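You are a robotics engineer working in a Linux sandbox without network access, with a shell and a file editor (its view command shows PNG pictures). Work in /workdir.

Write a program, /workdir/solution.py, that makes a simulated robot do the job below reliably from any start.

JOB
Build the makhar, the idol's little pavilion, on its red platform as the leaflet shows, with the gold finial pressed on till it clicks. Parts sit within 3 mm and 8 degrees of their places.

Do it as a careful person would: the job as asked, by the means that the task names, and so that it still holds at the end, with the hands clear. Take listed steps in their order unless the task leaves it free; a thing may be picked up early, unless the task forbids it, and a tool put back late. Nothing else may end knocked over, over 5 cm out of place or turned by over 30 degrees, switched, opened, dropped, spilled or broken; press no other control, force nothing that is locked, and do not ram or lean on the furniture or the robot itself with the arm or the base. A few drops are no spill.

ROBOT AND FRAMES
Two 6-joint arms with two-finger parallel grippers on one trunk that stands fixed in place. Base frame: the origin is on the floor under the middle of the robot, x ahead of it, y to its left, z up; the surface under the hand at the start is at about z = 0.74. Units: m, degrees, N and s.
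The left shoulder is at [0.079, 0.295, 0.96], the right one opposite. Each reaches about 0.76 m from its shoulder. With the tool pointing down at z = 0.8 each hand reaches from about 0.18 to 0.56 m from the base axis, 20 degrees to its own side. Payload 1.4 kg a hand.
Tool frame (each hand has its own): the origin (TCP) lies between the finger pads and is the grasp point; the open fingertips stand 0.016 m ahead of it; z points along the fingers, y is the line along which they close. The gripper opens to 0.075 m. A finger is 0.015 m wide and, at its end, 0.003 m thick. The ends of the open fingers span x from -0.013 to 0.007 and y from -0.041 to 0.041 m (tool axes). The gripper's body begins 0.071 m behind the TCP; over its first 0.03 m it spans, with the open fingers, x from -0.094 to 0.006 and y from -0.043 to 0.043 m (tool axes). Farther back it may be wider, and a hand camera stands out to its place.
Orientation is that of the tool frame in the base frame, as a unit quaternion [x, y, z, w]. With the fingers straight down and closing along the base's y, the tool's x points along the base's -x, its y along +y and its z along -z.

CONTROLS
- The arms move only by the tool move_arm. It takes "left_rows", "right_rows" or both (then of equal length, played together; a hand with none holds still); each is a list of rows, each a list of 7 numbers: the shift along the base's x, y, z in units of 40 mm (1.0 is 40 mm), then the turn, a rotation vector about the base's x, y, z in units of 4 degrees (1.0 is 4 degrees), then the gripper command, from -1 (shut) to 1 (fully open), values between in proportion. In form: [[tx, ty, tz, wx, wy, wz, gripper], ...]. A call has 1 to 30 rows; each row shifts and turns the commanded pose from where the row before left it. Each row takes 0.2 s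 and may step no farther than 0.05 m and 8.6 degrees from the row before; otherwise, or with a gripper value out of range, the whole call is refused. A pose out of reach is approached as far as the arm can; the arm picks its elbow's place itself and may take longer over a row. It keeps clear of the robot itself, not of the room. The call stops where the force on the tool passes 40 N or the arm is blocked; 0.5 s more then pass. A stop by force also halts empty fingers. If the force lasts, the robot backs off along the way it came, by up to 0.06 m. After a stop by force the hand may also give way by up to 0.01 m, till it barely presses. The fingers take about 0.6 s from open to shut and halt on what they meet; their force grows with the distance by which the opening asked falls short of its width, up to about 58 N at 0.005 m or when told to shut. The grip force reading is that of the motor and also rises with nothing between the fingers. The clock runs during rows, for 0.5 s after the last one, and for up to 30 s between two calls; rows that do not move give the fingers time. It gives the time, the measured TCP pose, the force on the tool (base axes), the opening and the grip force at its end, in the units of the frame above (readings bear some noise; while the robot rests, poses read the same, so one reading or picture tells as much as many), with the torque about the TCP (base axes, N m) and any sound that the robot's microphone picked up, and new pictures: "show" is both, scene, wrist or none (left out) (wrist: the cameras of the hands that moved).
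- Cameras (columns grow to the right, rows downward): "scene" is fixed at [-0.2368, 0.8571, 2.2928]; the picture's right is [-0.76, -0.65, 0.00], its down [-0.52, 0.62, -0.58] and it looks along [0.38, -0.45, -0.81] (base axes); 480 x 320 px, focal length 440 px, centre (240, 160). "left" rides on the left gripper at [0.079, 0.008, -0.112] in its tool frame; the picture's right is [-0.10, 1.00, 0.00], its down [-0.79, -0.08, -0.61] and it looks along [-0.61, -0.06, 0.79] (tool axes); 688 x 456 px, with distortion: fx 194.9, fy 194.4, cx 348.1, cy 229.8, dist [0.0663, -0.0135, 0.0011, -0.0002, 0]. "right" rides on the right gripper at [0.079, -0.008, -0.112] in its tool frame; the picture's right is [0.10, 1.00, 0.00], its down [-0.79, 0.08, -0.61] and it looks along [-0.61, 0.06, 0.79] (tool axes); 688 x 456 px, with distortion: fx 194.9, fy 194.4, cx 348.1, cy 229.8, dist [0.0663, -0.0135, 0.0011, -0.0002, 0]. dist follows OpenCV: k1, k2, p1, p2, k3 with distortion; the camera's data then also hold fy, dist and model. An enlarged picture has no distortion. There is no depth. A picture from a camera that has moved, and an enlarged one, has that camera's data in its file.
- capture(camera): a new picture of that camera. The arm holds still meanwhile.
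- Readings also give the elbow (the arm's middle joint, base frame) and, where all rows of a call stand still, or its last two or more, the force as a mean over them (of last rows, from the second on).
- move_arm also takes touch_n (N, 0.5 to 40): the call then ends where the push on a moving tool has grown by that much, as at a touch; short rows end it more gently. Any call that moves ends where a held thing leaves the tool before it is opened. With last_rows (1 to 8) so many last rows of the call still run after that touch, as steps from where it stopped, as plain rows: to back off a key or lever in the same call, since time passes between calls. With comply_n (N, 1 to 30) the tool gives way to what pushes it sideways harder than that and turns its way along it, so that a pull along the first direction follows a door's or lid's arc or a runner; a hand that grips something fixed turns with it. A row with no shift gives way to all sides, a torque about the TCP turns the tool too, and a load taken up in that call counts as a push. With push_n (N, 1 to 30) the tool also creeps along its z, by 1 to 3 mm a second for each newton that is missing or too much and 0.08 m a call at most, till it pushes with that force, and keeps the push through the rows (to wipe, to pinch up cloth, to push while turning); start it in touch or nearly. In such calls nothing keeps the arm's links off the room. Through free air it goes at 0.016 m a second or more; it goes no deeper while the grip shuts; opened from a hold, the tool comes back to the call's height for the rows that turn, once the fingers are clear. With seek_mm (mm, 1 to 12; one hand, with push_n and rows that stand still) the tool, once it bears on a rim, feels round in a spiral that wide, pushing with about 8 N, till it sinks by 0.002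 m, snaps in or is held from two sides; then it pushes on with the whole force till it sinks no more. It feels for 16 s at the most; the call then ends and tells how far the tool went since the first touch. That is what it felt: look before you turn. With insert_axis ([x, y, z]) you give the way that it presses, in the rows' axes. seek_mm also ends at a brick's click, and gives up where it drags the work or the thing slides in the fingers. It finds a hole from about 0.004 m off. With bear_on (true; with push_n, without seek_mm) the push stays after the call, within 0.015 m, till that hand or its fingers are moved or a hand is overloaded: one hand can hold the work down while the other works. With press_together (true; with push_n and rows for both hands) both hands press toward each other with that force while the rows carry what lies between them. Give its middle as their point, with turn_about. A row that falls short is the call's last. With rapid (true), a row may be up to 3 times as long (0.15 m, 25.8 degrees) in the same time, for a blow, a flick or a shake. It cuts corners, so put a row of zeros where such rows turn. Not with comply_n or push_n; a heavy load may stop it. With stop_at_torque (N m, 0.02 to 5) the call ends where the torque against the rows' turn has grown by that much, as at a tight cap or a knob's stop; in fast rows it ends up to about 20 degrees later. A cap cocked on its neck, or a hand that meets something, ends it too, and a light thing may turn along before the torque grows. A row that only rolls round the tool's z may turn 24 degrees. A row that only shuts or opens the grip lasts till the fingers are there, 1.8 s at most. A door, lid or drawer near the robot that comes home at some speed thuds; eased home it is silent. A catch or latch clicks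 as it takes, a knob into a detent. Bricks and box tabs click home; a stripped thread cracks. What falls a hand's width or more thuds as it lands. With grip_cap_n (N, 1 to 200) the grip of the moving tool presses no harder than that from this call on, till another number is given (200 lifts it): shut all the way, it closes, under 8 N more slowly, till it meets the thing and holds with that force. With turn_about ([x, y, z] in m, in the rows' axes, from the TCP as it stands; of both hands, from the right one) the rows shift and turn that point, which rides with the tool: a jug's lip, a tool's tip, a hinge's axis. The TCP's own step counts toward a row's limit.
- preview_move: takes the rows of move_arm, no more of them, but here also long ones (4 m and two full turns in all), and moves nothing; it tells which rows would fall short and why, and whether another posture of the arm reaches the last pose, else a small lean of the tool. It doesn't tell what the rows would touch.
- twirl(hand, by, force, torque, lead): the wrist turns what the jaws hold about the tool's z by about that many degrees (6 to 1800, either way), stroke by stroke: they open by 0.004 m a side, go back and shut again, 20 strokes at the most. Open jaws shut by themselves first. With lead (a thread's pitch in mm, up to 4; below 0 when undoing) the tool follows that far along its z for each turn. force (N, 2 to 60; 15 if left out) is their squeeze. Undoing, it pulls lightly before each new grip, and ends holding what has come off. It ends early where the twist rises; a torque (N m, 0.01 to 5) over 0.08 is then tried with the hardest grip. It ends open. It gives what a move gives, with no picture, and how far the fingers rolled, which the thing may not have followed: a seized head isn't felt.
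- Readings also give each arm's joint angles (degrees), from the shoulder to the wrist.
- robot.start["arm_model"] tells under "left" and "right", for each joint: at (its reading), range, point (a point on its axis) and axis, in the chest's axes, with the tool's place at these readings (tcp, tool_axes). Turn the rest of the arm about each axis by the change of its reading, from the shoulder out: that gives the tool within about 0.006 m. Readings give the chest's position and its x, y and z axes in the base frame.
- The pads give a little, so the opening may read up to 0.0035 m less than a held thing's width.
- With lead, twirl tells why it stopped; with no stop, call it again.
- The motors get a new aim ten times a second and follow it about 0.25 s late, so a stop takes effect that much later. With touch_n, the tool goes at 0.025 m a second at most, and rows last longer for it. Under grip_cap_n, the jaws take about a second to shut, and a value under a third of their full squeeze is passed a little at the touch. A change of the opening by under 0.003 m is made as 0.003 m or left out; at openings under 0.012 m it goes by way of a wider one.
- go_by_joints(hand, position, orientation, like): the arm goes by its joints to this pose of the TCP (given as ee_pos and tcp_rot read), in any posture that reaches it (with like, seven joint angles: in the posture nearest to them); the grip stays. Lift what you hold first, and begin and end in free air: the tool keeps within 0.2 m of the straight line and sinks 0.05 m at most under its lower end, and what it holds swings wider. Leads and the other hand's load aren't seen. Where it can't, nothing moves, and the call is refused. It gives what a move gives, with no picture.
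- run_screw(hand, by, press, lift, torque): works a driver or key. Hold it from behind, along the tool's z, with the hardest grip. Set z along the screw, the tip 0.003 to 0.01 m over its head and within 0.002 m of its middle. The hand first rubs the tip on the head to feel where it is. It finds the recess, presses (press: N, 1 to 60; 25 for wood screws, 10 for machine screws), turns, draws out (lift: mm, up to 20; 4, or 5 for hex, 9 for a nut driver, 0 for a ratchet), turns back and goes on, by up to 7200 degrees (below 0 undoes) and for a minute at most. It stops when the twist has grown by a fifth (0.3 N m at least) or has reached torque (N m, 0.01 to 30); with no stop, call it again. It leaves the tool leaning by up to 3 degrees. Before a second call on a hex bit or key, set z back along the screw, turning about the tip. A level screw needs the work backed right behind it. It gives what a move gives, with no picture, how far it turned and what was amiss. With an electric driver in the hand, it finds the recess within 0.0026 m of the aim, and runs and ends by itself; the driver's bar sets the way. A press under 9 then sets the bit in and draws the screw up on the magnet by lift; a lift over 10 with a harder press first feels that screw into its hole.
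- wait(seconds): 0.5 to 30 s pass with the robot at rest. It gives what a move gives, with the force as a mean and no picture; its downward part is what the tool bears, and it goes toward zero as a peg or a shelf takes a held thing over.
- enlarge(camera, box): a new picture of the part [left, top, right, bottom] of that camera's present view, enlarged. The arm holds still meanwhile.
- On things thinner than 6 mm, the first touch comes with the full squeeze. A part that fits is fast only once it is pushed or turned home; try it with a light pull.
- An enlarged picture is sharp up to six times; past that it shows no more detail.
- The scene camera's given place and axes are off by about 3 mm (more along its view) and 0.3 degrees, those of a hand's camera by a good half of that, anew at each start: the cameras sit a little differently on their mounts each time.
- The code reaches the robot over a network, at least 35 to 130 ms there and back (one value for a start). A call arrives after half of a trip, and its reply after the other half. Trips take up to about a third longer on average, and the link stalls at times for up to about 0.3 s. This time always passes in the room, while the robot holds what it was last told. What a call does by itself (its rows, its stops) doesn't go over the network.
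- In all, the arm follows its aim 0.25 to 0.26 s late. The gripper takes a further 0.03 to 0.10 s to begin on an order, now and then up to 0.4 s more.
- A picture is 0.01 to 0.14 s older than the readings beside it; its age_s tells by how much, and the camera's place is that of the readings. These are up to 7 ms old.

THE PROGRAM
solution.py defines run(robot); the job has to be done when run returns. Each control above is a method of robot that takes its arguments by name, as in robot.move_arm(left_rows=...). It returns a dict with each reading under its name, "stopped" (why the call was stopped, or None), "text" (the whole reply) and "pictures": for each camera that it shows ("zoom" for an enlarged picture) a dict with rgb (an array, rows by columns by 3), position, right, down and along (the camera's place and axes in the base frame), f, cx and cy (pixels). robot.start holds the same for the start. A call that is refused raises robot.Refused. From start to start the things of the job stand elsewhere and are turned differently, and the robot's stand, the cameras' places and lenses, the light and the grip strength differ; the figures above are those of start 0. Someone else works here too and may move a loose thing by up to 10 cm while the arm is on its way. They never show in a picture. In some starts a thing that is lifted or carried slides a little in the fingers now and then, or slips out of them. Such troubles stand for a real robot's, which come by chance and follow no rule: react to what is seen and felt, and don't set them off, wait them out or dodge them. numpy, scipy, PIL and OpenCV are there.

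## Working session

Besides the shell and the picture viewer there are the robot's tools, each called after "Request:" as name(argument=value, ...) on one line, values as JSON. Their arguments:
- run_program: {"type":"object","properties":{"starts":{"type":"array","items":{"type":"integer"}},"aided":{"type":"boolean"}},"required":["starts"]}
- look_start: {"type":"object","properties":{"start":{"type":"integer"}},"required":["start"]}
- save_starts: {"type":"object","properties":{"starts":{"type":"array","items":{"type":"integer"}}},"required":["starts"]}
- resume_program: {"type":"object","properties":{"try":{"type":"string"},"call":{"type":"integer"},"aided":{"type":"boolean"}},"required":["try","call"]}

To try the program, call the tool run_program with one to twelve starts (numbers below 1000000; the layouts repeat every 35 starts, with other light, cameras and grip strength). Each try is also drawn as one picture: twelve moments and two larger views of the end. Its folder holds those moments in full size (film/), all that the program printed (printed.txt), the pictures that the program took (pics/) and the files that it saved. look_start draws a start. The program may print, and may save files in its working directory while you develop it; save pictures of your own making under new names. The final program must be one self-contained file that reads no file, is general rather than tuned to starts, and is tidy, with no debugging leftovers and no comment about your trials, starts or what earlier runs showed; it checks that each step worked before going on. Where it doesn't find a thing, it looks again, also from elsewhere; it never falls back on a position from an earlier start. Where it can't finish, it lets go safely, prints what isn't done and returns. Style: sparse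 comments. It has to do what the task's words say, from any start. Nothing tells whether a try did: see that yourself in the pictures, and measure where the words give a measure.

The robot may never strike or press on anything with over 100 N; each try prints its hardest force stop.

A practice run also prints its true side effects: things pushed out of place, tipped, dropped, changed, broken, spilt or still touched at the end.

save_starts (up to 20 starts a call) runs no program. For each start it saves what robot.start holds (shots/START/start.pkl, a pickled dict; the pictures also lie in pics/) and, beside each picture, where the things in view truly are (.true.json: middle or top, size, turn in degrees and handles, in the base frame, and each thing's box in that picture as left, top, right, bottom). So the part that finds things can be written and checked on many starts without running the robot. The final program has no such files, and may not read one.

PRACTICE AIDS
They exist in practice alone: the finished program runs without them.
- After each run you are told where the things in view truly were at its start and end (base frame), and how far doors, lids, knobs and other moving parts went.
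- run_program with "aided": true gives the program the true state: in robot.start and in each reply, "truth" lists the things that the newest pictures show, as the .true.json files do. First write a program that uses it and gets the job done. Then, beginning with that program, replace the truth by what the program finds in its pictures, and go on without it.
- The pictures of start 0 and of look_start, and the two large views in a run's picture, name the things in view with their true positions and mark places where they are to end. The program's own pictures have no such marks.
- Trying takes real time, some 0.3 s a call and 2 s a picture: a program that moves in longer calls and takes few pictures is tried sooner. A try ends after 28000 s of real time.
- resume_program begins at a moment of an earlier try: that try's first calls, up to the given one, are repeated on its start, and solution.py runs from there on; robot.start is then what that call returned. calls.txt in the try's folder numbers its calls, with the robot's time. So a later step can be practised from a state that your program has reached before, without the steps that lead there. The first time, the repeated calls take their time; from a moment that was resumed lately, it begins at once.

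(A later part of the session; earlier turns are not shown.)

```bash
cd /workdir && cat src/kin.py src/shapes.py
```

```text
import numpy as np
from scipy.spatial.transform import Rotation

rad, deg = np.radians, np.degrees
X, Y, UP = np.eye(3)
norm = np.linalg.norm
HANDS = ("left", "right")


def unit(v):
    v = np.asarray(v, float)
    return v / np.maximum(np.linalg.norm(v, axis=-1, keepdims=True), 1e-12)


def rotation(w):
    return Rotation.from_rotvec(w).as_matrix()


def rotvec(R):
    return Rotation.from_matrix(R).as_rotvec()


def pose(p=(0, 0, 0), R=None, yaw=0.0):
    R = rotation(np.multiply.outer(yaw, UP)) if R is None else R
    T = np.zeros(np.broadcast_shapes(np.shape(p)[:-1], R.shape[:-2]) + (4, 4))
    T[..., :3, :3], T[..., :3, 3], T[..., 3, 3] = R, p, 1
    return T


def turn(axis, degrees):
    return pose(R=rotation(np.multiply.outer(rad(degrees), axis)))


def inv(T):
    return pose(-T[:3, :3].T @ T[:3, 3], T[:3, :3].T)


def apply(T, points):
    return np.asarray(points, float) @ T[:3, :3].T + T[:3, 3]


def shifted(T, d):
    return pose(T[..., :3, 3] + d, T[..., :3, :3])


def tool_pose(p, yaw, lean):
    """Fingers down, heading `yaw`, tips swung forward by `lean` about the closing line."""
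    return pose(p, yaw=yaw) @ turn(Y, 180 - deg(lean))


def ramp(v, a, b):
    return np.clip((v - a) / (b - a), 0, 1)


def grid(*axes):
    return [a.ravel() for a in np.meshgrid(*axes, indexing="ij")]


SHOULDER, UPPER, FORE, FORE_BEND, WRIST, HAND, CRANK = 0.02, 0.264, 0.2523, rad(13.76), 0.0739, 0.1667, 0.044
LOW = rad([-120, -88, 14, -88, -88, -118])
HIGH = rad([120, 118, 175, 88, 88, 118])
BASE = {"left": np.array([0.0598, 0.3001, 0.96]), "right": np.array([0.0598, -0.2999, 0.96])}


def frames(base, q):
    """Elbow, wrist centres, tool position and tool axes for rows of joint angles."""
    q = np.asarray(q, float)
    out = np.stack([np.cos(q[..., 0]), np.sin(q[..., 0]), 0 * q[..., 0]], -1)
    side = np.cross(UP, out)

    def ray(a):
        return np.sin(a)[..., None] * out + np.cos(a)[..., None] * UP

    pitch = q[..., 1] + q[..., 2] + q[..., 3]
    elbow = base + SHOULDER * out + UPPER * ray(q[..., 1])
    wrist = elbow + FORE * ray(q[..., 1] + q[..., 2] - FORE_BEND)
    hub = wrist + WRIST * ray(pitch)
    z = np.cos(q[..., 4:5]) * ray(pitch) + np.sin(q[..., 4:5]) * side
    x0 = ray(pitch + np.pi / 2)
    x = np.cos(q[..., 5:6]) * x0 + np.sin(q[..., 5:6]) * np.cross(z, x0)
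    return elbow, wrist, hub, hub + HAND * z + CRANK * x, np.stack([x, np.cross(z, x), z], -1)


def forward(base, q):
    p, R = frames(base, q)[3:]
    return pose(p, R)


def joints(base, T, stretch=False):
    """Joint angles for tool poses. Where the arm is too short they are NaN, or those of the stretched arm."""
    x, z = T[..., :3, 0], T[..., :3, 2]
    hub = T[..., :3, 3] - HAND * z - CRANK * x - base
    turn = np.arctan2(hub[..., 1], hub[..., 0])
    out = np.stack([np.cos(turn), np.sin(turn), 0 * turn], -1)
    pitch = np.arctan2((z * out).sum(-1), z[..., 2]) % (2 * np.pi)
    swing = np.arcsin(np.clip((z * np.cross(UP, out)).sum(-1), -1, 1))
    r = np.hypot(hub[..., 0], hub[..., 1]) - WRIST * np.sin(pitch) - SHOULDER
    h = hub[..., 2] - WRIST * np.cos(pitch)
    c = (r * r + h * h - UPPER ** 2 - FORE ** 2) / (2 * UPPER * FORE)
    bend = np.where((abs(c) < 1) | stretch, np.arccos(np.clip(c, -1, 0.999)), np.nan)
    lift = np.arctan2(r, h) - np.arctan2(FORE * np.sin(bend), UPPER + FORE * np.cos(bend))
    x0 = np.cos(pitch)[..., None] * out - np.sin(pitch)[..., None] * UP
    roll = np.arctan2((x * np.cross(z, x0)).sum(-1), (x * x0).sum(-1))
    return np.stack([turn, lift, bend + FORE_BEND, pitch - lift - bend - FORE_BEND, swing, roll], -1)
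from kin import *
from functools import cached_property, lru_cache
from scipy.spatial import ConvexHull

RED, ORANGE, YELLOW, GOLD, GREEN, CREAM, WOOD, HOLE, BLACK, WARM, ANY = range(11)
MM = 0.001
TABLE = 0.74
FIXTURES = ("platform", "rack", "board", "leaflet")


def box(x, y, z, at=(0, 0)):
    """Corners of a box with half sizes x and y that spans the heights z."""
    return np.array([[at[0] + a * x, at[1] + b * y, c] for a in (-1, 1) for b in (-1, 1) for c in z], float)


def plate(outline, half):
    return np.array([[x, s * half, z] for x, z in outline for s in (-1, 1)], float)


def spokes(n):
    a = np.arange(n) * 2 * np.pi / n
    return np.stack([np.cos(a), np.sin(a), 0 * a], 1)


def columns(n, *parts):
    return np.hstack([np.broadcast_to(p, (n, np.shape(p)[-1] if np.ndim(p) else 1)) for p in parts])


class Solid:
    def __init__(self, points, paint, inset=0.0):
        self.points, self.paint = np.asarray(points, float) * MM, paint
        hull = ConvexHull(self.points)
        self.planes = np.unique(hull.equations.round(6), axis=0) + [0, 0, 0, inset * MM]
        self.lo, self.hi, self.volume = self.points.min(0), self.points.max(0), hull.volume
        cones = self.points[hull.simplices] - self.points[0]
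        self.middle = self.points[0] + np.average(cones.sum(1) / 4, 0, abs(np.linalg.det(cones)))


class Shape:
    """Convex solids and the edges a camera can see on them. Sizes are given in mm."""

    def __init__(self, name, paint, step=2.0):
        self.name, self.paint, self.step = name, paint, step
        self.solids = []
        self.ridges = np.zeros((0, 14))  # point, tangent, two face normals, bevel, paint
        self.marks = np.zeros((0, 11))  # point, face normal, outward, paint inside, paint outside
        self.flanks = np.zeros((0, 5))  # radius, height, normal, paint

    def block(self, points, paint, bevel=0.0, seen=True):
        self.solids.append(Solid(points, paint, 0.35 * bevel))
        hull = ConvexHull(points)
        for i, j in [(i, j) for i, row in enumerate(hull.neighbors) for j in row if i < j and seen]:
            a, b = hull.equations[[i, j], :3]
            if a @ b < 0.9999:
                p, q = points[np.intersect1d(hull.simplices[i], hull.simplices[j])]
                line = self.along(p, q) - bevel * (a + b) / (1 + a @ b)
                self.ridges = np.vstack([self.ridges, columns(len(line), line * MM, unit(q - p), a, b, bevel * MM, paint)])
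        return self

    def along(self, p, q):
        n = max(1, round(norm(q - p) / self.step))
        return p + (q - p) * ((np.arange(n) + 0.5) / n)[:, None]

    def circle(self, r):
        return spokes(max(20, round(2 * np.pi * r / self.step)))

    def lathe(self, profile, paint, bands=()):
        """A convex turned piece; bands are painted (from, to, paint) stretches."""
        profile = np.array(profile, float)
        self.solids.append(Solid(np.vstack([r * spokes(10) + z * UP for r, z in profile]), paint))
        normals = np.vstack([[0, -1], unit(np.diff(profile, axis=0))[:, ::-1] * [1, -1], [0, 1]])

        def paint_at(z):
            return WARM if any(lo - 1 <= z <= hi + 1 for lo, hi, _ in bands) else paint

        for k, (r, z) in enumerate(profile):
            out = self.circle(r)
            a, b = (n[0] * out + n[1] * UP for n in normals[k:k + 2])
            self.ridges = np.vstack([self.ridges, columns(len(out), (r * out + z * UP) * MM, np.cross(UP, out), a, b, 0, paint_at(z))])
            if k:
                rows = [[*(p * MM), *normals[k], paint_at(p[1])] for p in self.along(profile[k - 1], profile[k])]
                self.flanks = np.vstack([self.flanks, rows])
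        for lo, hi, band in bands:
            for z, way in ((lo, -1), (hi, 1)):
                if profile[0, 1] < z < profile[-1, 1]:
                    r = np.interp(z, profile[:, 1], profile[:, 0])
                    out = self.circle(r)
                    self.mark(r * out + z * UP, out, way * UP, band, paint)
        return self

    def mark(self, points, normal, outward, inside, outside):
        self.marks = np.vstack([self.marks, columns(len(points), points * MM, normal, outward, inside, outside)])

    def ring(self, centre, r, inside, outside, normal=UP):
        out = self.circle(r) if r > 2 else spokes(6)
        self.mark(centre + r * out, normal, out, inside, outside)
        return self

    def patch(self, corners, normal, inside, outside, closed=True):
        for p, q in zip(corners, np.roll(corners, -1, 0) if closed else corners[1:]):
            out = unit(np.cross(q - p, normal))
            self.mark(self.along(p, q), normal, out * np.sign(out @ (p - corners.mean(0))), inside, outside)
        return self

    def slot(self, x, y, centre, outside, normal=UP):
        return self.patch(centre + np.array([[x, y, 0], [-x, y, 0], [-x, -y, 0], [x, -y, 0]]), normal, HOLE, outside)

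    def done(self, round_=False):
        self.round = round_
        self.corners = np.vstack([s.points for s in self.solids])
        self.lo, self.hi = self.corners.min(0), self.corners.max(0)
        self.centre = (self.lo + self.hi) / 2
        self.radius = norm(self.corners - self.centre, axis=1).max()
        main = [s for s in self.solids if s.paint == self.paint]
        self.middle = np.average([s.middle for s in main], 0, [s.volume for s in main])
        self.area = ConvexHull(np.vstack([s.points for s in main])).area / 4
        return self

    @cached_property
    def rests(self):
        """The likeliest poses in which it lies still on the plane z = 0, its middle over the origin."""
        hull, faces = ConvexHull(self.corners), {}
        for plane, (a, b, c) in zip(hull.equations, self.corners[hull.simplices]):
            up, height = -plane[:3], -plane @ [*self.middle, 1]
            if (hull.equations @ [*(self.middle - height * up), 1]).max() < 1e-6 and up[2] < 0.99 and self.name not in FIXTURES:
                up = [np.hypot(*up[:2]), 0, up[2]] if self.round else abs(up) * [1, 1, np.sign(up[2])]
                key = tuple(np.round([*up, height * (1 + 0.05 * up[0] * self.round)], 4))
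                faces[key] = faces.get(key, 0) + norm(np.cross(b - a, c - a)) / height ** 2
        poses = [pose(-self.middle * [1, 1, 0] - self.lo[2] * UP)]
        for *up, height in sorted(faces, key=faces.get)[-3:]:
            poses.append(pose(height * UP, Rotation.align_vectors([UP], [up])[0].as_matrix()) @ pose(-self.middle))
        return poses

    def edges(self, eye):
        """Edge samples seen from `eye`: point, tangent, outward direction, paints inside and outside."""
        g = self.ridges
        view = unit(eye - g[:, :3])
        a, b = (view * g[:, 6:9]).sum(1), (view * g[:, 9:12]).sum(1)
        g, view = g[a * b < 0], view[a * b < 0]
        out = unit(np.cross(g[:, 3:6], view))
        out *= np.sign((out * (g[:, 6:9] + g[:, 9:12])).sum(1, keepdims=True))
        rows = [columns(len(g), g[:, :3] + g[:, 12:13] * out, g[:, 3:6], out, g[:, 13:], ANY)]
        m = self.marks[(unit(eye - self.marks[:, :3]) * self.marks[:, 3:6]).sum(1) > 0.3]
        rows.append(np.hstack([m[:, :3], np.cross(m[:, 3:6], m[:, 6:9]), m[:, 6:]]))
        r, z, nr, nz, paint = self.flanks.T
        c = (nr * r + nz * (z - eye[2])) / (nr * max(np.hypot(eye[0], eye[1]), 1e-6))
        r, z, nr, nz, paint, c = (v[abs(c) < 0.97, None] for v in (r, z, nr, nz, paint, c))
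        for way in (-1, 1):
            angle = np.arctan2(eye[1], eye[0]) + way * np.arccos(c)
            out = np.hstack([np.cos(angle), np.sin(angle), 0 * angle])
            rows.append(columns(len(r), r * out + z * UP, nr * UP - nz * out, nr * out + nz * UP, paint, ANY))
        return np.vstack(rows)


POSTS = [(x, y) for y in (55, -55) for x in (-78, 78)]
DECK, PEG_AT = 28, (0, 5)


def make_platform():
    s = Shape("platform", RED, 3).block(box(102, 79.5, (0, DECK)), RED, 2.0)
    for x, y in POSTS:
        s.ring((x, y, DECK), 10.5, YELLOW, RED).ring((x, y, DECK), 7.3, RED, YELLOW)
    s.slot(54.4, 3.3, (0, 55, DECK), RED).slot(3.3, 32.4, (-78, 0, DECK), RED).slot(3.3, 32.4, (78, 0, DECK), RED)
    s.step = 1.5
    return s.block(np.vstack([box(5, 5, (DECK, DECK + 7), PEG_AT), box(3.2, 3.2, [DECK + 10], PEG_AT)]), WOOD).done()


def make_seat():
    s = Shape("seat", YELLOW).block(box(26, 26, (0, 18)), YELLOW, 3.0).slot(5.5, 5.5, (0, 0, 0), YELLOW, -UP)
    for out in spokes(12):
        s.ring(16 * out + 18.2 * UP, 1.4, RED, YELLOW)
    return s.done()


def make_panel():
    top = [(54 * np.cos(a), 75 + 45 * np.sin(a)) for a in np.linspace(0, np.pi, 13)]
    return Shape("back panel", GREEN, 3).block(plate([(-54, 0), (54, 0)] + top, 3), GREEN, 1.0).done()


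def make_railing():
    outline = [(s * x, z) for x, z in ((32, 0), (32, 46), (20, 54)) for s in (-1, 1)]
    return Shape("railing", GREEN).block(plate(outline, 3), GREEN, 1.0).done()


def make_pillar():
    s = Shape("pillar", CREAM)
    s.lathe([(3.5, -14), (5.2, -11), (5.2, 0)], WOOD)
    s.lathe([(13, 0), (13, 9), (8.5, 19.5)], CREAM, [(0, 9, YELLOW)])
    s.lathe([(8.5, 19.5), (8.5, 132.5)], CREAM, [(24, 29, RED), (74, 79, RED), (122, 127, RED)])
    s.lathe([(8.5, 132.5), (12, 145), (12, 152)], CREAM, [(145, 151, YELLOW)])
    return s.lathe([(3.5, 152), (3.5, 192.3), (1.1, 197)], WOOD).done(True)


def make_bar(name, paint, half, hole):
    s = Shape(name, paint, 3).block(box(half, 11, (0, 12)), paint, 1.5)
    for x in (-hole, hole):
        s.ring((x, 0, 12), 4, HOLE, paint).ring((x, 0, 0), 4, HOLE, paint, -UP)
    return s


def make_arch():
    s = make_bar("arch", ORANGE, 92, 78)
    curve = [(62, -41), (52, -41), (45, -30), (31, -18), (19, -12.3), (0, -3.5)]
    for (x0, z0), (x1, z1) in zip(curve, curve[1:]):
        for way in (-1, 1):
            s.block(plate([(way * x0, z0), (way * x1, z1), (way * x0, 1), (way * x1, 1)], 2.5), ORANGE)
    return s.done()


def make_roof():
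    s = Shape("roof", RED, 4).block(box(102, 79, (0, 6)), RED, 1.5)
    for x, y in POSTS:
        s.ring((x, y, 6), 4, HOLE, RED).ring((x, y, 0), 4, HOLE, RED, -UP)
    s.step = 2
    return s.lathe([(25, 6), (25, 26)], YELLOW).lathe([(4, 26), (4, 81), (2.5, 84)], WOOD).done()


def make_dome(name, paint, profile, bore, through=False, bands=()):
    s = Shape(name, paint, 1.2).lathe(profile, paint, bands).ring((0, 0, 0), bore, HOLE, paint, -UP)
    return s.ring((0, 0, profile[-1][1]), bore, HOLE, paint) if through else s


RACK_PLACES = ([("pillar", 137, y, 28, 0) for y in (120, 40, -40, -120)]
               + [("arch", x, 45, 58, 90) for x in (20, 76)] + [("beam", x, 50, 20, 90) for x in (-139, -85)]
               + [("railing", -35, y, 12, 90) for y in (100, 0)] + [("back panel", 10, -110, 12, 0)])


def make_rack():
    s = Shape("rack", WOOD, 6).block(box(165, 150, (0, 12)), WOOD, 1.5)
    for name, x, y, z, _ in RACK_PLACES:
        stands = {"pillar": [(17, 17, z, 0)], "arch": [(10, 10, z, 78), (10, 10, z, -78), (3, 3, z + 7, 78), (3, 3, z + 7, -78)],
                  "beam": [(15, 5, z + 3, 35), (15, 5, z + 3, -35)], "railing": [(9, 38, z + 12, 0)], "back panel": [(60, 9, z + 12, 0)]}
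        for a, b, top, off in stands[name]:
            s.block(box(a, b, (12, top), (x, y + off)), WOOD, seen=False)
    return s.done()


def make_leaflet():
    slope = turn(X, 60)

    def on_sheet(points, out=0.0):
        return apply(slope, [(x, y, out) for x, y in points])

    sheet = on_sheet([(x, y) for x in (-211, 211) for y in (0, 299)])
    plan = [(78, 12), (165, 12), (165, 79), (78, 79)]
    s = Shape("leaflet", RED, 5).block(np.vstack([sheet, sheet * [1, 1, 0]]), CREAM, seen=False)
    s.block(np.vstack([on_sheet(plan), on_sheet(plan, 0.2)]), RED, seen=False)
    for drawing in (plan, [(-197, 210), (-197, 217), (-174, 233), (-126, 219), (-126, 212), (-146, 196)],
                    [(-120, 182), (-120, 214), (-41, 216), (-41, 182)], [(41, 95), (41, 118), (62, 127), (200, 104), (200, 95)]):
        s.patch(on_sheet(drawing, 0.2), slope[:3, 2], RED, CREAM)
    return s.done()


SHAPES = {s.name: s for s in (
    make_platform(), make_seat(), make_panel(), make_railing(), make_pillar(), make_arch(), make_roof(), make_rack(),
    make_leaflet(), make_bar("beam", RED, 68, 55).done(),
    make_dome("corner dome", YELLOW, [(11, 0), (12, 3), (12, 13), (9, 21), (3, 26)], 3.9, bands=[(3.8, 7, RED)])
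    .lathe([(3, 26), (0.9, 32)], YELLOW).done(True),
    make_dome("orange dome", ORANGE, [(27, 0), (29, 1.7), (29, 11.6), (25, 18.6), (17.7, 23.6)], 4.4, True).done(True),
    make_dome("green dome", GREEN, [(18.3, 0), (19.2, 2), (19.2, 10), (16.8, 15.2), (11.6, 20.6)], 4.4, True).done(True),
    make_dome("finial", GOLD, [(9, 0), (11, 3), (11, 15), (5, 21)], 4.4).lathe([(5, 21), (6, 26), (1, 38)], GOLD).done(True),
    Shape("board", WOOD, 6).block(box(165, 150, (0, 12)), WOOD, 1.5).done())}


def make_finger(way):
    cuts = [(16.7, -7, 6.3, 2.7), (-11, -29, 7, 7.3), (-38, -60, 8, 17.3), (-52, -93, 8, 23), (-74, -93, 8, 23)]
    s = Shape("finger", BLACK)
    for pair in zip(cuts, cuts[1:]):
        s.block(np.array([[x, way * y, z] for z, *xs, t in pair for x in xs for y in (-0.8, t + 0.8)]), BLACK, seen=False)
    return s.done()


def make_jaws():
    """The outline that the open fingertips show to their own camera."""
    s = Shape("jaws", BLACK, 1).block(box(1, 1, (0, 1)), BLACK, seen=False)
    for way in (-1, 1):
        line = np.array([(-26, 0, -8.9), (-6, 0, 16), (5.6, 0, 16), (5.6, 2.7, 16), (6, 7.3, -11.3), (6.4, 11.3, -22)])
        s.patch((line + [0, 37.5, 0]) * [1, way, 1], unit([79, -38 * way, -120]), BLACK, ANY, closed=False)
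    return s.done()


JAWS = make_jaws()
FINGERS = {way: make_finger(way) for way in (-1, 1)}
PALM = (Shape("palm", BLACK).block(box(52, 44, (-101, -63), (-44, 0)), BLACK, seen=False)
        .block(np.vstack([31 * spokes(8) + [-44, 0, z] for z in (-101, -270)]), BLACK, seen=False).done())
STALK = (Shape("stalk", BLACK).block(box(45, 8, (-130, -114), (30, 0)), BLACK, seen=False)
         .block(box(19, 22, (-141, -103), (87, 0)), BLACK, seen=False).done())
```

```bash
cd /workdir && cat src/sight.py src/world.py
```

```text
from shapes import *
import cv2

cv2.setNumThreads(1)


def paint_table():
    """How well each of 64 x 64 x 64 colours suits each paint."""
    colours = (np.stack(grid(*[np.arange(64)] * 3), -1)[:, None] * 4 + 2) / 255
    h, s, v = cv2.cvtColor(colours.astype(np.float32), cv2.COLOR_RGB2HSV)[:, 0].T
    h = np.where(h > 270, h - 360, h)

    def hue(a, b, c, d):
        return ramp(h, a, b) * ramp(h, d, c) * ramp(v, 0.04, 0.12)

    glare = 0.25 * ramp(v, 0.93, 1.0)
    table = np.ones((ANY + 1, len(h)), np.float32)
    table[RED] = hue(-35, -20, 8, 17) * ramp(s, 0.2, 0.38)
    table[ORANGE] = hue(5, 12, 28, 38) * ramp(s + glare, 0.45, 0.65)
    table[YELLOW] = hue(26, 36, 62, 75) * ramp(s + glare + 0.012 * np.clip(h - 38, 0, 10), 0.5, 0.72)
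    table[GOLD] = hue(22, 32, 60, 72) * ramp(s + glare, 0.45, 0.68)
    table[GREEN] = hue(70, 95, 170, 190) * ramp(s, 0.18, 0.35)
    table[CREAM] = ramp(s, 0.55, 0.35) * ramp(v, 0.2, 0.35)
    table[WOOD] = hue(15, 25, 50, 62) * ramp(s + s * glare, 0.18, 0.36) * ramp(s, 0.85, 0.68)
    table[BLACK] = ramp(s, 0.45, 0.3) * ramp(v, 0.55, 0.4)
    table[WARM] = table[:GOLD].max(0)
    return table


PAINTS = paint_table()
OPPONENT = np.array([[0.2, 0.2, 0.2], [0.7, -0.7, 0], [0.35, 0.35, -0.7]], np.float32).T


def colour_index(rgb):
    c = rgb.astype(np.int32) >> 2
    return c[..., 0] << 12 | c[..., 1] << 6 | c[..., 2]


def tone(rgb):
    return np.log(rgb.astype(np.float32) + 20) @ OPPONENT


def suits(inside, outside, inner, outer):
    """How well the colours on both sides of an edge agree with its paints."""
    a, b = PAINTS[inside, inner], PAINTS[outside, outer]
    a = a * np.where(inside == HOLE, 1 - 0.6 * PAINTS[outside, inner], 1)
    b = b * np.where((outside == ANY) & (inside != CREAM), 1 - 0.7 * PAINTS[inside, outer], 1)
    return (0.08 + 0.92 * a) * (0.15 + 0.85 * b)


def first_hit(eye, rays, things):
    """Distance along unit rays to the first solid of `things` (shape, pose), and its paint."""
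    depth, paint = np.full(len(rays), np.inf), np.full(len(rays), ANY)
    for shape, T in things:
        to = apply(T, shape.centre) - eye
        ahead = rays @ to
        near = np.flatnonzero((to @ to - ahead ** 2 < shape.radius ** 2) & (ahead > -shape.radius))
        if not len(near):
            continue
        origin, local = (eye - T[:3, 3]) @ T[:3, :3], rays[near] @ T[:3, :3]
        for solid in shape.solids:
            slope = solid.planes[:, :3] @ local.T + 1e-12
            t = -(solid.planes[:, :3] @ origin + solid.planes[:, 3])[:, None] / slope
            enter, leave = np.where(slope < 0, t, 0).max(0), np.where(slope > 0, t, 9).min(0)
            hit = (enter < leave) & (enter < depth[near])
            depth[near[hit]], paint[near[hit]] = enter[hit], solid.paint
    return depth, paint


def moved(T, centre, d):
    R = rotation(d[3:6])
    return pose(centre + d[:3] + R @ (T[:3, 3] - centre), R @ T[:3, :3])


def difference(T, centre, T2):
    """The twist about `centre` that takes T to T2."""
    D = T2 @ inv(T)
    return np.r_[apply(D, centre) - centre, rotvec(D[:3, :3])]


def camera_pose(data):
    return pose(data["position"], rotation(rotvec(np.stack([data["right"], data["down"], data["along"]], 1))))


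class Fit:
    def __init__(self, T, info=None, quality=0.0, count=0, surprise=0.0):
        self.T, self.info, self.quality, self.count, self.surprise = T, info, quality, count, surprise


class Picture:
    def __init__(self, data, T, gains=(1, 1, 1)):
        self.rgb = cv2.transform(np.ascontiguousarray(data["rgb"]), np.diag(gains).astype(float))
        self.T, self.f, self.c = T, data["f"], np.array([data["cx"], data["cy"]]) - 0.5
        self.size = np.array(self.rgb.shape[1::-1])
        self.levels, self.coarse = {}, {}

    def level(self, k):
        if k not in self.levels:
            self.levels[k] = cv2.pyrDown(self.level(k - 1)) if k else self.rgb
        return self.levels[k]

    def project(self, points):
        p = (points - self.T[:3, 3]) @ self.T[:3, :3]
        z = np.maximum(p[..., 2], 1e-3)
        return p[..., :2] / z[..., None] * self.f + self.c, z

    def rays(self, pixels):
        xy = (np.asarray(pixels, float) - self.c) / self.f
        return unit(np.concatenate([xy, np.ones_like(xy[..., :1])], -1) @ self.T[:3, :3].T)

    def on_plane(self, pixels, z):
        rays = self.rays(pixels)
        return self.T[:3, 3] + rays * (z - self.T[2, 3]) / np.minimum(rays[..., 2:], -1e-3)

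    def slopes(self, pixels, z):
        """Pixels per metre of motion in the room."""
        R = self.T[:3, :3]
        return (self.f * R.T[:2] - (pixels - self.c)[:, :, None] * R[:, 2]) / z[:, None, None]

    def outline(self, shape, T, others, spacing=4, most=300):
        """Visible edge samples: point, pixel, normal in the picture, paint inside, paint outside."""
        eye = self.T[:3, 3]
        e = shape.edges(apply(inv(T), eye))
        points = apply(T, e[:, :3])
        u, z = self.project(points)
        keep = (z > 0.03) & (u > 4).all(1) & (u < self.size - 5).all(1)
        e, points, u, z = e[keep], points[keep], u[keep], z[keep]
        S = self.slopes(u, z) @ T[:3, :3]
        n = unit((S @ e[:, 3:6, None])[:, ::-1, 0] * [1, -1])
        n *= np.sign((n * (S @ e[:, 6:9, None])[:, :, 0]).sum(1, keepdims=True))
        cell = (u // spacing) @ [8, 8000] + (np.arctan2(n[:, 1], n[:, 0]) + 3.5) // 0.9
        keep = np.unique(cell, return_index=True)[1]
        keep = keep[np.linspace(0, len(keep) - 1, min(len(keep), 2 * most)).astype(int)]
        inside, outside, points, u, n = e[keep, 9].astype(int), e[keep, 10].astype(int), points[keep], u[keep], n[keep]
        depth, paint = first_hit(eye, self.rays(u + 2.0 * n * (outside == ANY)[:, None]), [(shape, T)] + others)
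        far = norm(points - eye, axis=1)
        keep = np.flatnonzero((depth > far - 0.0025) & ((paint != inside) | (outside != ANY)))
        keep = keep[np.linspace(0, len(keep) - 1, min(len(keep), most)).astype(int)]
        return points[keep], u[keep], n[keep], inside[keep], outside[keep]

    def agreement(self, outline, pixels, k):
        """How well the k times halved picture shows an outline at each of many places (sample, place, xy)."""
        _, _, n, inside, outside = outline
        if k not in self.coarse:
            image = cv2.copyMakeBorder(self.level(k), 1, 1, 1, 1, cv2.BORDER_CONSTANT)
            self.coarse[k] = colour_index(image).ravel(), tone(image).reshape(-1, 3), np.array(image.shape[1::-1])
        index, tones, size = self.coarse[k]
        a, b = (np.clip((pixels / 2 ** k + way * n[:, None] + 1.5).astype(int), 0, size - 1) @ [1, size[0]] for way in (-1.3, 1.3))
        step = np.sqrt(np.square(np.take(tones, a, 0) - np.take(tones, b, 0)) @ np.ones(3, np.float32))
        return (step / (step + 0.12) * suits(inside[:, None], outside[:, None], index[a], index[b]) * (index[b] > 0)).mean(0)

    def shifts(self, outline, spread, k, count):
        """The best shifts of a whole outline in the picture."""
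        outline = [v[::1 + len(v) // 90] for v in outline]
        reach = np.ceil(np.minimum(3.3 * np.sqrt(np.diag(spread)) / 2 ** k + 1, 30))
        off = np.stack(np.meshgrid(*[np.arange(-r, r + 1) for r in reach]), -1) * 2 ** k
        score = self.agreement(outline, outline[1][:, None] + off.reshape(-1, 2), k).reshape(off.shape[:2])
        score *= np.exp(-0.02 * (off @ np.linalg.inv(spread + 4 ** k * np.eye(2)) * off).sum(-1))
        peaks = (score >= cv2.dilate(score, np.ones((5, 5)))) & (score > 0.75 * score.max())
        return off[peaks][np.argsort(-score[peaks])[:count]]

    def sweep(self, shape, T, k):
        """The best level shift of a pose: its score and the shifted pose."""
        outline = self.outline(shape, T, [], 2 ** k, 70)
        if len(outline[0]) < 12:
            return 0, T
        off = np.stack(grid(*[np.arange(-6, 7) * shape.radius / 14] * 2, 0), 1)
        score = self.agreement(outline, self.project(outline[0][:, None] + off)[0], k)
        return score.max(), shifted(T, off[score.argmax()])

    def crossings(self, outline, k, reach):
        """The three likeliest edge positions along each normal, in pixels, and their scores."""
        _, u, n, inside, outside = outline
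        steps = np.arange(-reach - 3, reach + 4)
        line = u[:, None] / 2 ** k + n[:, None] * steps[:, None]
        across = (n[:, ::-1] * [1, -1])[:, None]
        rgb = sum(cv2.remap(self.level(k), (line + s * across).astype(np.float32), None, cv2.INTER_LINEAR,
                            borderMode=cv2.BORDER_REPLICATE).astype(np.float32) for s in (-1, 0, 1)) / 3
        slope = norm((rgb[:, 4:-2] - rgb[:, 2:-4]) @ OPPONENT, axis=2)
        index, tones = colour_index(rgb), tone(rgb)
        step = norm(tones[:, 4:-2] - tones[:, 2:-4], axis=2)
        score = step ** 2 / (step ** 2 + 0.05 ** 2) * suits(inside[:, None], outside[:, None], index[:, 1:-5], index[:, 5:-1])
        score *= np.sqrt(slope / (cv2.dilate(slope, np.ones((1, 9))) + 1e-6))
        left, mid, right = slope[:, :-2], slope[:, 1:-1], slope[:, 2:]
        score = score[:, 1:-1] * ((mid >= left) & (mid > right))
        place = steps[4:-4] + np.clip(0.5 * (right - left) / (2 * mid - left - right + 1e-6), -0.5, 0.5)
        best = np.argsort(-score, axis=1)[:, :3]
        return np.take_along_axis(place, best, 1) * 2 ** k, np.take_along_axis(score, best, 1)

    def refine(self, shape, T0, prior, d, others, passes):
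        """Fits a shape's edges. `prior` is the information about its twist d from the pose T0."""
        centre = apply(T0, shape.centre)
        weight = np.pad(prior, (0, 1))
        weight[6, 6] = 1 / 0.3 ** 2
        d = np.r_[d, 0.0]
        for k, reach in passes:
            outline = points, u, n, _, outside = self.outline(shape, moved(T0, centre, d), others, 3 + 2 * k, 140 if k else 300)
            if len(u) < 12:
                return Fit(T0)
            place, score = self.crossings(outline, k, reach)
            along = (n[:, None] @ self.slopes(*self.project(points)))[:, 0]
            J = np.hstack([along, np.cross(points - centre - d[:3], along), (outside == ANY)[:, None]])
            start = np.r_[d[:6], 0.0]
            for sigma in np.geomspace(reach / 2.5, 0.7, 7) * 2 ** k:
                gap = place - (J @ (d - start))[:, None]
                w = score * np.exp(-0.5 * (gap / sigma) ** 2)
                w /= w.sum(1, keepdims=True) + 0.15
                w *= min(1, 60 / len(u)) / (0.7 * sigma) ** 2
                info = (J.T * w.sum(1)) @ J
                d = d + np.linalg.solve(info + weight, J.T @ (w * gap).sum(1) - weight @ d)
        gap = place - (J @ (d - start))[:, None]
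        match = (np.minimum(2.5 * score, 1) * np.exp(-0.5 * (gap / 2 ** k / 1.2) ** 2)).max(1)
        info = info[:6, :6] - np.outer(info[:6, 6], info[6, :6]) / (info[6, 6] + weight[6, 6])
        alone = np.linalg.solve(info + 0.3 * prior, (info + prior) @ d[:6])
        fit = Fit(moved(T0, centre, alone), info, match.mean(), len(u), d[:6] @ prior @ d[:6])
        fit.detail = (outline, place, score, gap, match, d[6])  # dev
        return fit

    def fit(self, shape, T, spread, others, tries=3):
        """Finds a shape near the pose T, whose twist about its centre has the covariance `spread`."""
        outline = self.outline(shape, T, others)
        if len(outline[0]) < 12:
            return Fit(T)
        points, u = outline[:2]
        S = self.slopes(*self.project(points))
        J = np.concatenate([S, np.cross((points - apply(T, shape.centre))[:, None], S)], 2)
        mean = J.mean(0)
        shift = mean @ spread @ mean.T
        warp = np.sqrt(((J - mean) @ spread * (J - mean)).sum((1, 2)).max())
        width = np.sqrt(np.linalg.eigvalsh(shift)[1])
        finest = max(0, int(np.log2(max(np.ptp(u, axis=0).max(), 1) / 14)))
        k = min(int(np.ceil(np.log2(max(width / 6, warp / 3, 1)))), finest, 4)
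        prior = np.linalg.inv(spread + 1e-10 * np.eye(6))
        starts = [np.zeros(6)]
        if width > 2.5:
            gain = spread @ mean.T @ np.linalg.inv(shift + 0.25 * 4 ** k * np.eye(2))
            starts = [gain @ s for s in self.shifts(outline, shift, k, tries)] or starts
        coarse = min(int(np.ceil(np.log2(max(warp / 4, 2 ** k / 3, 1)))), finest, 3)
        passes = [(j, 9) for j in range(coarse, 0, -1)] + [(0, 9)] + [(0, 5)] * int(width + warp > 2.5)
        fits = [self.refine(shape, T, prior, d, others, passes) for d in starts]
        return max(fits, key=lambda f: f.quality - 0.003 * f.surprise)
from sight import *


def skew(p):
    return np.array([[0, -p[2], p[1]], [p[2], 0, -p[0]], [-p[1], p[0], 0]])


def about(point, R=np.eye(3)):
    """Takes a twist about `point`, in the axes R, to one about the room's origin."""
    return np.block([[R, skew(point) @ R], [np.zeros((3, 3)), R]])


def loose(shift, turn):
    """Variances of a twist from its spreads in mm and degrees."""
    return np.r_[np.broadcast_to(shift, 3) * MM, rad(np.broadcast_to(turn, 3))] ** 2


class Body:
    def __init__(self, shape, slots):
        self.shape, self.name, self.slots = shape, shape.name, slots
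        self.parent, self.local = None, np.eye(4)
        self.placed, self.hits, self.misses = False, 0, 0

    @property
    def T(self):
        return self.local if self.parent is None else self.parent.T @ self.local

    @property
    def centre(self):
        return apply(self.T, self.shape.centre)

    def give(self, amount):
        """Variances of a twist that moves its outer parts by so many mm."""
        return loose(amount, min(deg(amount * MM / self.shape.radius), 10))

    def axes(self):
        return about(self.T[:3, 3], np.eye(3) if self.parent is None else self.parent.T[:3, :3])

    def twist(self, size):
        J = np.zeros((6, size)) if self.parent is None else self.parent.twist(size)
        J[:, self.slots] = self.axes()
        return J

    def nudge(self, d):
        self.local = moved(self.local, self.local[:3, 3], d)


class Hand:
    """An arm's readings and a linear model of how its true pose differs from them."""

    # wander, joint zeros, sag, play, the arm's mount, the tool's mount
    WANDER = loose(0.6, 0.12)
    SPREAD = np.r_[WANDER, rad([0.5, 0.8, 0.8, 2.5, 2, 2]) ** 2, rad([0.35] * 5) ** 2, rad([0.04] * 6) ** 2, loose([9, 5, 4], 0.5), loose(3, 1.0)]
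    USUAL = np.r_[np.zeros(12), rad([0.35, 0.15, 0.6, 0.45, 0]), rad([-0.14, -0.04, 0, -0.02, -0.08, -0.03]), np.zeros(4), rad(-0.6), np.zeros(7)]

    def __init__(self, name, slots):
        self.name, self.slots, self.base = name, slots, BASE[name]
        self.error = self.USUAL
        self.q, self.play, self.width = None, np.zeros(6), 0.075
        self.load, self.mount = None, None

    @property
    def root(self):
        return self.base + self.error[23:26]

    @property
    def camera(self):
        return self.T @ self.mount

    def take(self, reply):
        self.read = pose(reply[self.name + "_ee_pos"], Rotation.from_quat(reply[self.name + "_tcp_rot"]).as_matrix())
        self.width = reply[self.name + "_width"]
        a = reply[self.name + "_joint angles"]
        way = -1 if self.name == "left" else 1
        q = rad([way * a[0], a[1], a[3], a[4], way * (90 - a[5]), way * a[6]])
        travel = np.zeros(6) if self.q is None else q - self.q
        self.q, self.play = q, np.clip(self.play + travel / rad(0.2), -1, 1)
        self.features = self.terms(q)
        self.nudge(0)
        return abs(travel).max()

    def terms(self, q):
        elbow, wrist, hub, p, R = frames(self.base, q)
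        side = np.array([-np.sin(q[0]), np.cos(q[0]), 0])
        axes = np.array([UP, side, side, side, unit(np.cross(hub - wrist, side)), R[:, 2]])
        pivots = np.array([self.base, self.base + SHOULDER * np.cross(side, UP), elbow, wrist, hub, hub])
        J = np.vstack([np.cross(axes, p - pivots).T, axes.T])
        palm = hub + 0.07 * R[:, 2] + 0.01 * R[:, 0]
        weights = np.array([palm, (palm + wrist + elbow) / 3, (palm + wrist) / 2, palm, palm, palm])
        load = (np.cross(weights - pivots, -UP) * axes).sum(1) / [1, 0.3, 0.3, 0.15, 0.1, 0.05]
        return np.hstack([np.eye(6), J, (J * load)[:, 1:], J * self.play, about(self.base - p), about(np.zeros(3), R)])

    def nudge(self, d):
        self.error = self.error + d
        self.T = moved(self.read, self.read[:3, 3], self.features @ self.error)

    def joints_for(self, T):
        """The joint readings at which the tool truly has the pose T."""
        q, read = self.q, T
        for base in (self.root, self.base, self.base, self.base):
            found = joints(base, read, stretch=True)
            q = np.clip(found, LOW, HIGH)
            read = read @ inv(moved(read, read[:3, 3], self.terms(found) @ self.error)) @ T
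        return q

    def twist(self, size):
        J = np.zeros((6, size))
        J[:, self.slots] = about(self.T[:3, 3]) @ self.features
        return J

    def pieces(self):
        return [(PALM, self.T)] + [(FINGERS[way], self.T @ pose([0, way * self.width / 2, 0])) for way in (-1, 1)]


class World:
    """A Kalman filter over the errors of both arms and the poses of all things."""

    def __init__(self):
        self.cov, self.bodies, self.spare = np.zeros((0, 0)), [], []
        self.hands = {name: Hand(name, self.grow(Hand.SPREAD)) for name in HANDS}

    def grow(self, variances):
        n = len(self.cov)
        self.cov = np.pad(self.cov, (0, len(variances)))
        slots = np.arange(n, len(self.cov))
        self.cov[slots, slots] = variances
        return slots

    def add(self, name, T, variances, parent=None):
        body = Body(SHAPES[name], self.spare.pop() if self.spare else self.grow(variances))
        self.bodies.append(body)
        self.put(body, T, variances, parent)
        return body

    def forget(self, body):
        for other in self.bodies:
            if other.parent is body:
                self.attach(other, None)
        self.bodies.remove(body)
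        self.spare.append(body.slots)

    def named(self, *names):
        return [b for b in self.bodies if b.name in names]

    def things(self, *without):
        return [(b.shape, b.T) for b in self.bodies if b not in without]

    def other(self, hand):
        return next(h for h in self.hands.values() if h is not hand)

    def put(self, body, T, variances, parent=None):
        body.parent, body.local = parent, T if parent is None else inv(parent.T) @ T
        self.cov[body.slots] = self.cov[:, body.slots] = 0
        self.cov[body.slots, body.slots] = variances

    def attach(self, body, parent):
        """Lets a body ride on another body, a hand or (None) the table from now on."""
        n, T = len(self.cov), body.T
        J = body.twist(n) - (0 if parent is None else parent.twist(n))
        body.parent, body.local = parent, T if parent is None else inv(parent.T) @ T
        change = np.eye(n)
        change[body.slots] = np.linalg.solve(body.axes(), J)
        self.cov = change @ self.cov @ change.T

    def loosen(self, body, variances, frame=None):
        A = np.eye(6) if frame is None else np.linalg.solve(body.axes(), about(frame[:3, 3], frame[:3, :3]))
        self.cov[np.ix_(body.slots, body.slots)] += (A * variances) @ A.T

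    def take(self, reply):
        for hand in self.hands.values():
            travel = hand.take(reply)
            keep = np.exp(-travel / rad(25)) * (0.97 if travel > rad(0.15) else 0.998)
            s = hand.slots[:6]
            self.cov[s] *= keep
            self.cov[:, s] *= keep
            self.cov[s, s] += (1 - keep ** 2) * Hand.WANDER
            hand.error[:6] *= keep
            hand.nudge(0)

    def relative(self, body, other, centre):
        n = len(self.cov)
        return about(-centre) @ (body.twist(n) - (0 if other is None else other.twist(n)))

    def spread(self, body, other=None, centre=None):
        H = self.relative(body, other, body.centre if centre is None else centre)
        return H @ self.cov @ H.T

    def measure(self, body, other, T, info, centre=None):
        """Takes in that `body` was found at T, as seen from `other` where that is believed to be."""
        seen = T if other is None else inv(other.T) @ T
        centre = body.centre if centre is None else centre
        total = np.zeros(len(self.cov))
        for _ in range(3):
            H = self.relative(body, other, centre)
            gain = self.cov @ H.T @ np.linalg.solve(np.eye(6) + info @ H @ self.cov @ H.T, info)
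            step = gain @ (difference(body.T, centre, seen if other is None else other.T @ seen) + H @ total) - total
            total += step
            for thing in self.bodies + list(self.hands.values()):
                thing.nudge(step[thing.slots])
            if abs(step).max() < 0.004:
                break
        self.cov -= gain @ H @ self.cov
        self.cov = (self.cov + self.cov.T) / 2

    def screens(self, hand, point, *without):
        """All that can hide something at `point` from a hand's camera."""
        things = self.things(*without, *[b for b in self.under(point) if b.name != "rack" and not any(w.parent is b for w in without)])
        for h in self.hands.values():
            things += h.pieces() + ([] if h is hand else [(STALK, h.T)])
        return things

    def sighted(self, body, hand, fit):
        """Takes in a fit. Its distance is only as good as the part's size is known."""
        ray = np.r_[body.centre - hand.camera[:3, 3], 0, 0, 0] * 0.15 * MM / body.shape.radius
        noise = np.outer(ray, ray) + np.diag(body.give(1.2 if body.shape.paint == WOOD else 0.1) * [1, 1, 1, 4, 4, 4])
        info = np.linalg.solve(np.eye(6) + fit.info @ noise, fit.info)
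        d = difference(body.T, body.centre, fit.T)
        for amount in (0.4, 0.8, 1.5, 3, 6, 12):
            if d @ np.linalg.solve(np.eye(6) + info @ self.spread(body, hand), info @ d) < 22:
                break
            self.shake(body, amount)
            self.cov[hand.slots[:6], hand.slots[:6]] += 0.4 * Hand.WANDER * (body.parent is not hand)
            fit.shaken = amount  # dev
        self.measure(body, hand, fit.T, info)
        body.hits, body.misses = body.hits + 1, 0

    def shake(self, body, amount):
        """Allows for a body having moved by about so many mm."""
        self.loosen(body, body.give(amount) * ([1, 1, 0, 0, 0, 1] if body.name in FIXTURES else 1), pose(body.centre))

    def track(self, picture, hand, body):
        """Fits a body where it's believed to be, and farther round if that fails."""
        picture.T, keep, best = hand.camera, np.eye(6), None
        keep[3:, 3:] -= np.outer(body.T[:3, 2], body.T[:3, 2]) * body.shape.round
        spread, screens = self.spread(body, hand), self.screens(hand, body.centre, body)
        for amount, doubt in ((0.3, 0), (2, 0.06), (6, 0.12)):
            fit = picture.fit(body.shape, body.T, keep @ (spread + np.diag(body.give(amount))) @ keep, screens)
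            fit.worth = fit.quality - doubt - 0.002 * fit.surprise
            best = fit if best is None or fit.worth > best.worth and fit.count > 0.7 * best.count else best
            if best.worth > 0.68 or best.count < 30:
                break
        best.good = best.worth > 0.52
        if best.good:
            self.sighted(body, hand, best)
        return best

    def under(self, point):
        flat = [b for b in self.named("platform", "rack", "board", "roof") if b.T[2, 3] < TABLE + 0.03]
        return [b for b in flat if (abs(apply(inv(b.T), point)) < b.shape.solids[0].hi)[:2].all()]

    def ground(self, point, *without):
        return max([b.T[2, 3] + b.shape.solids[0].hi[2] for b in self.under(point) if b not in without] + [TABLE])

    def rest(self, body):
        """Takes in that a body lies still on its ground, if that agrees with what was seen."""
        if body.shape.round:
            body.local = body.local @ pose(yaw=np.arctan2(body.T[2, 1], body.T[2, 0]))
        middle, noise = apply(body.T, body.shape.middle), loose(0.5, 0.7)[2:5]
        spread = self.spread(body, None, middle)[2:5, 2:5] + np.diag(noise)
        for T in (T @ turn(UP, angle) for T in body.shape.rests for angle in (0, 180)):
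            up = body.T[:3, :3] @ T[2, :3]
            d = np.r_[0, 0, self.ground(middle, body) + apply(T, body.shape.middle)[2] - middle[2], np.cross(up, UP)]
            if up[2] > 0 and d[2:5] @ np.linalg.solve(spread, d[2:5]) < 16:
                return self.measure(body, None, moved(body.T, middle, d), np.diag(np.r_[0, 0, 1 / noise, 0]), middle)
```

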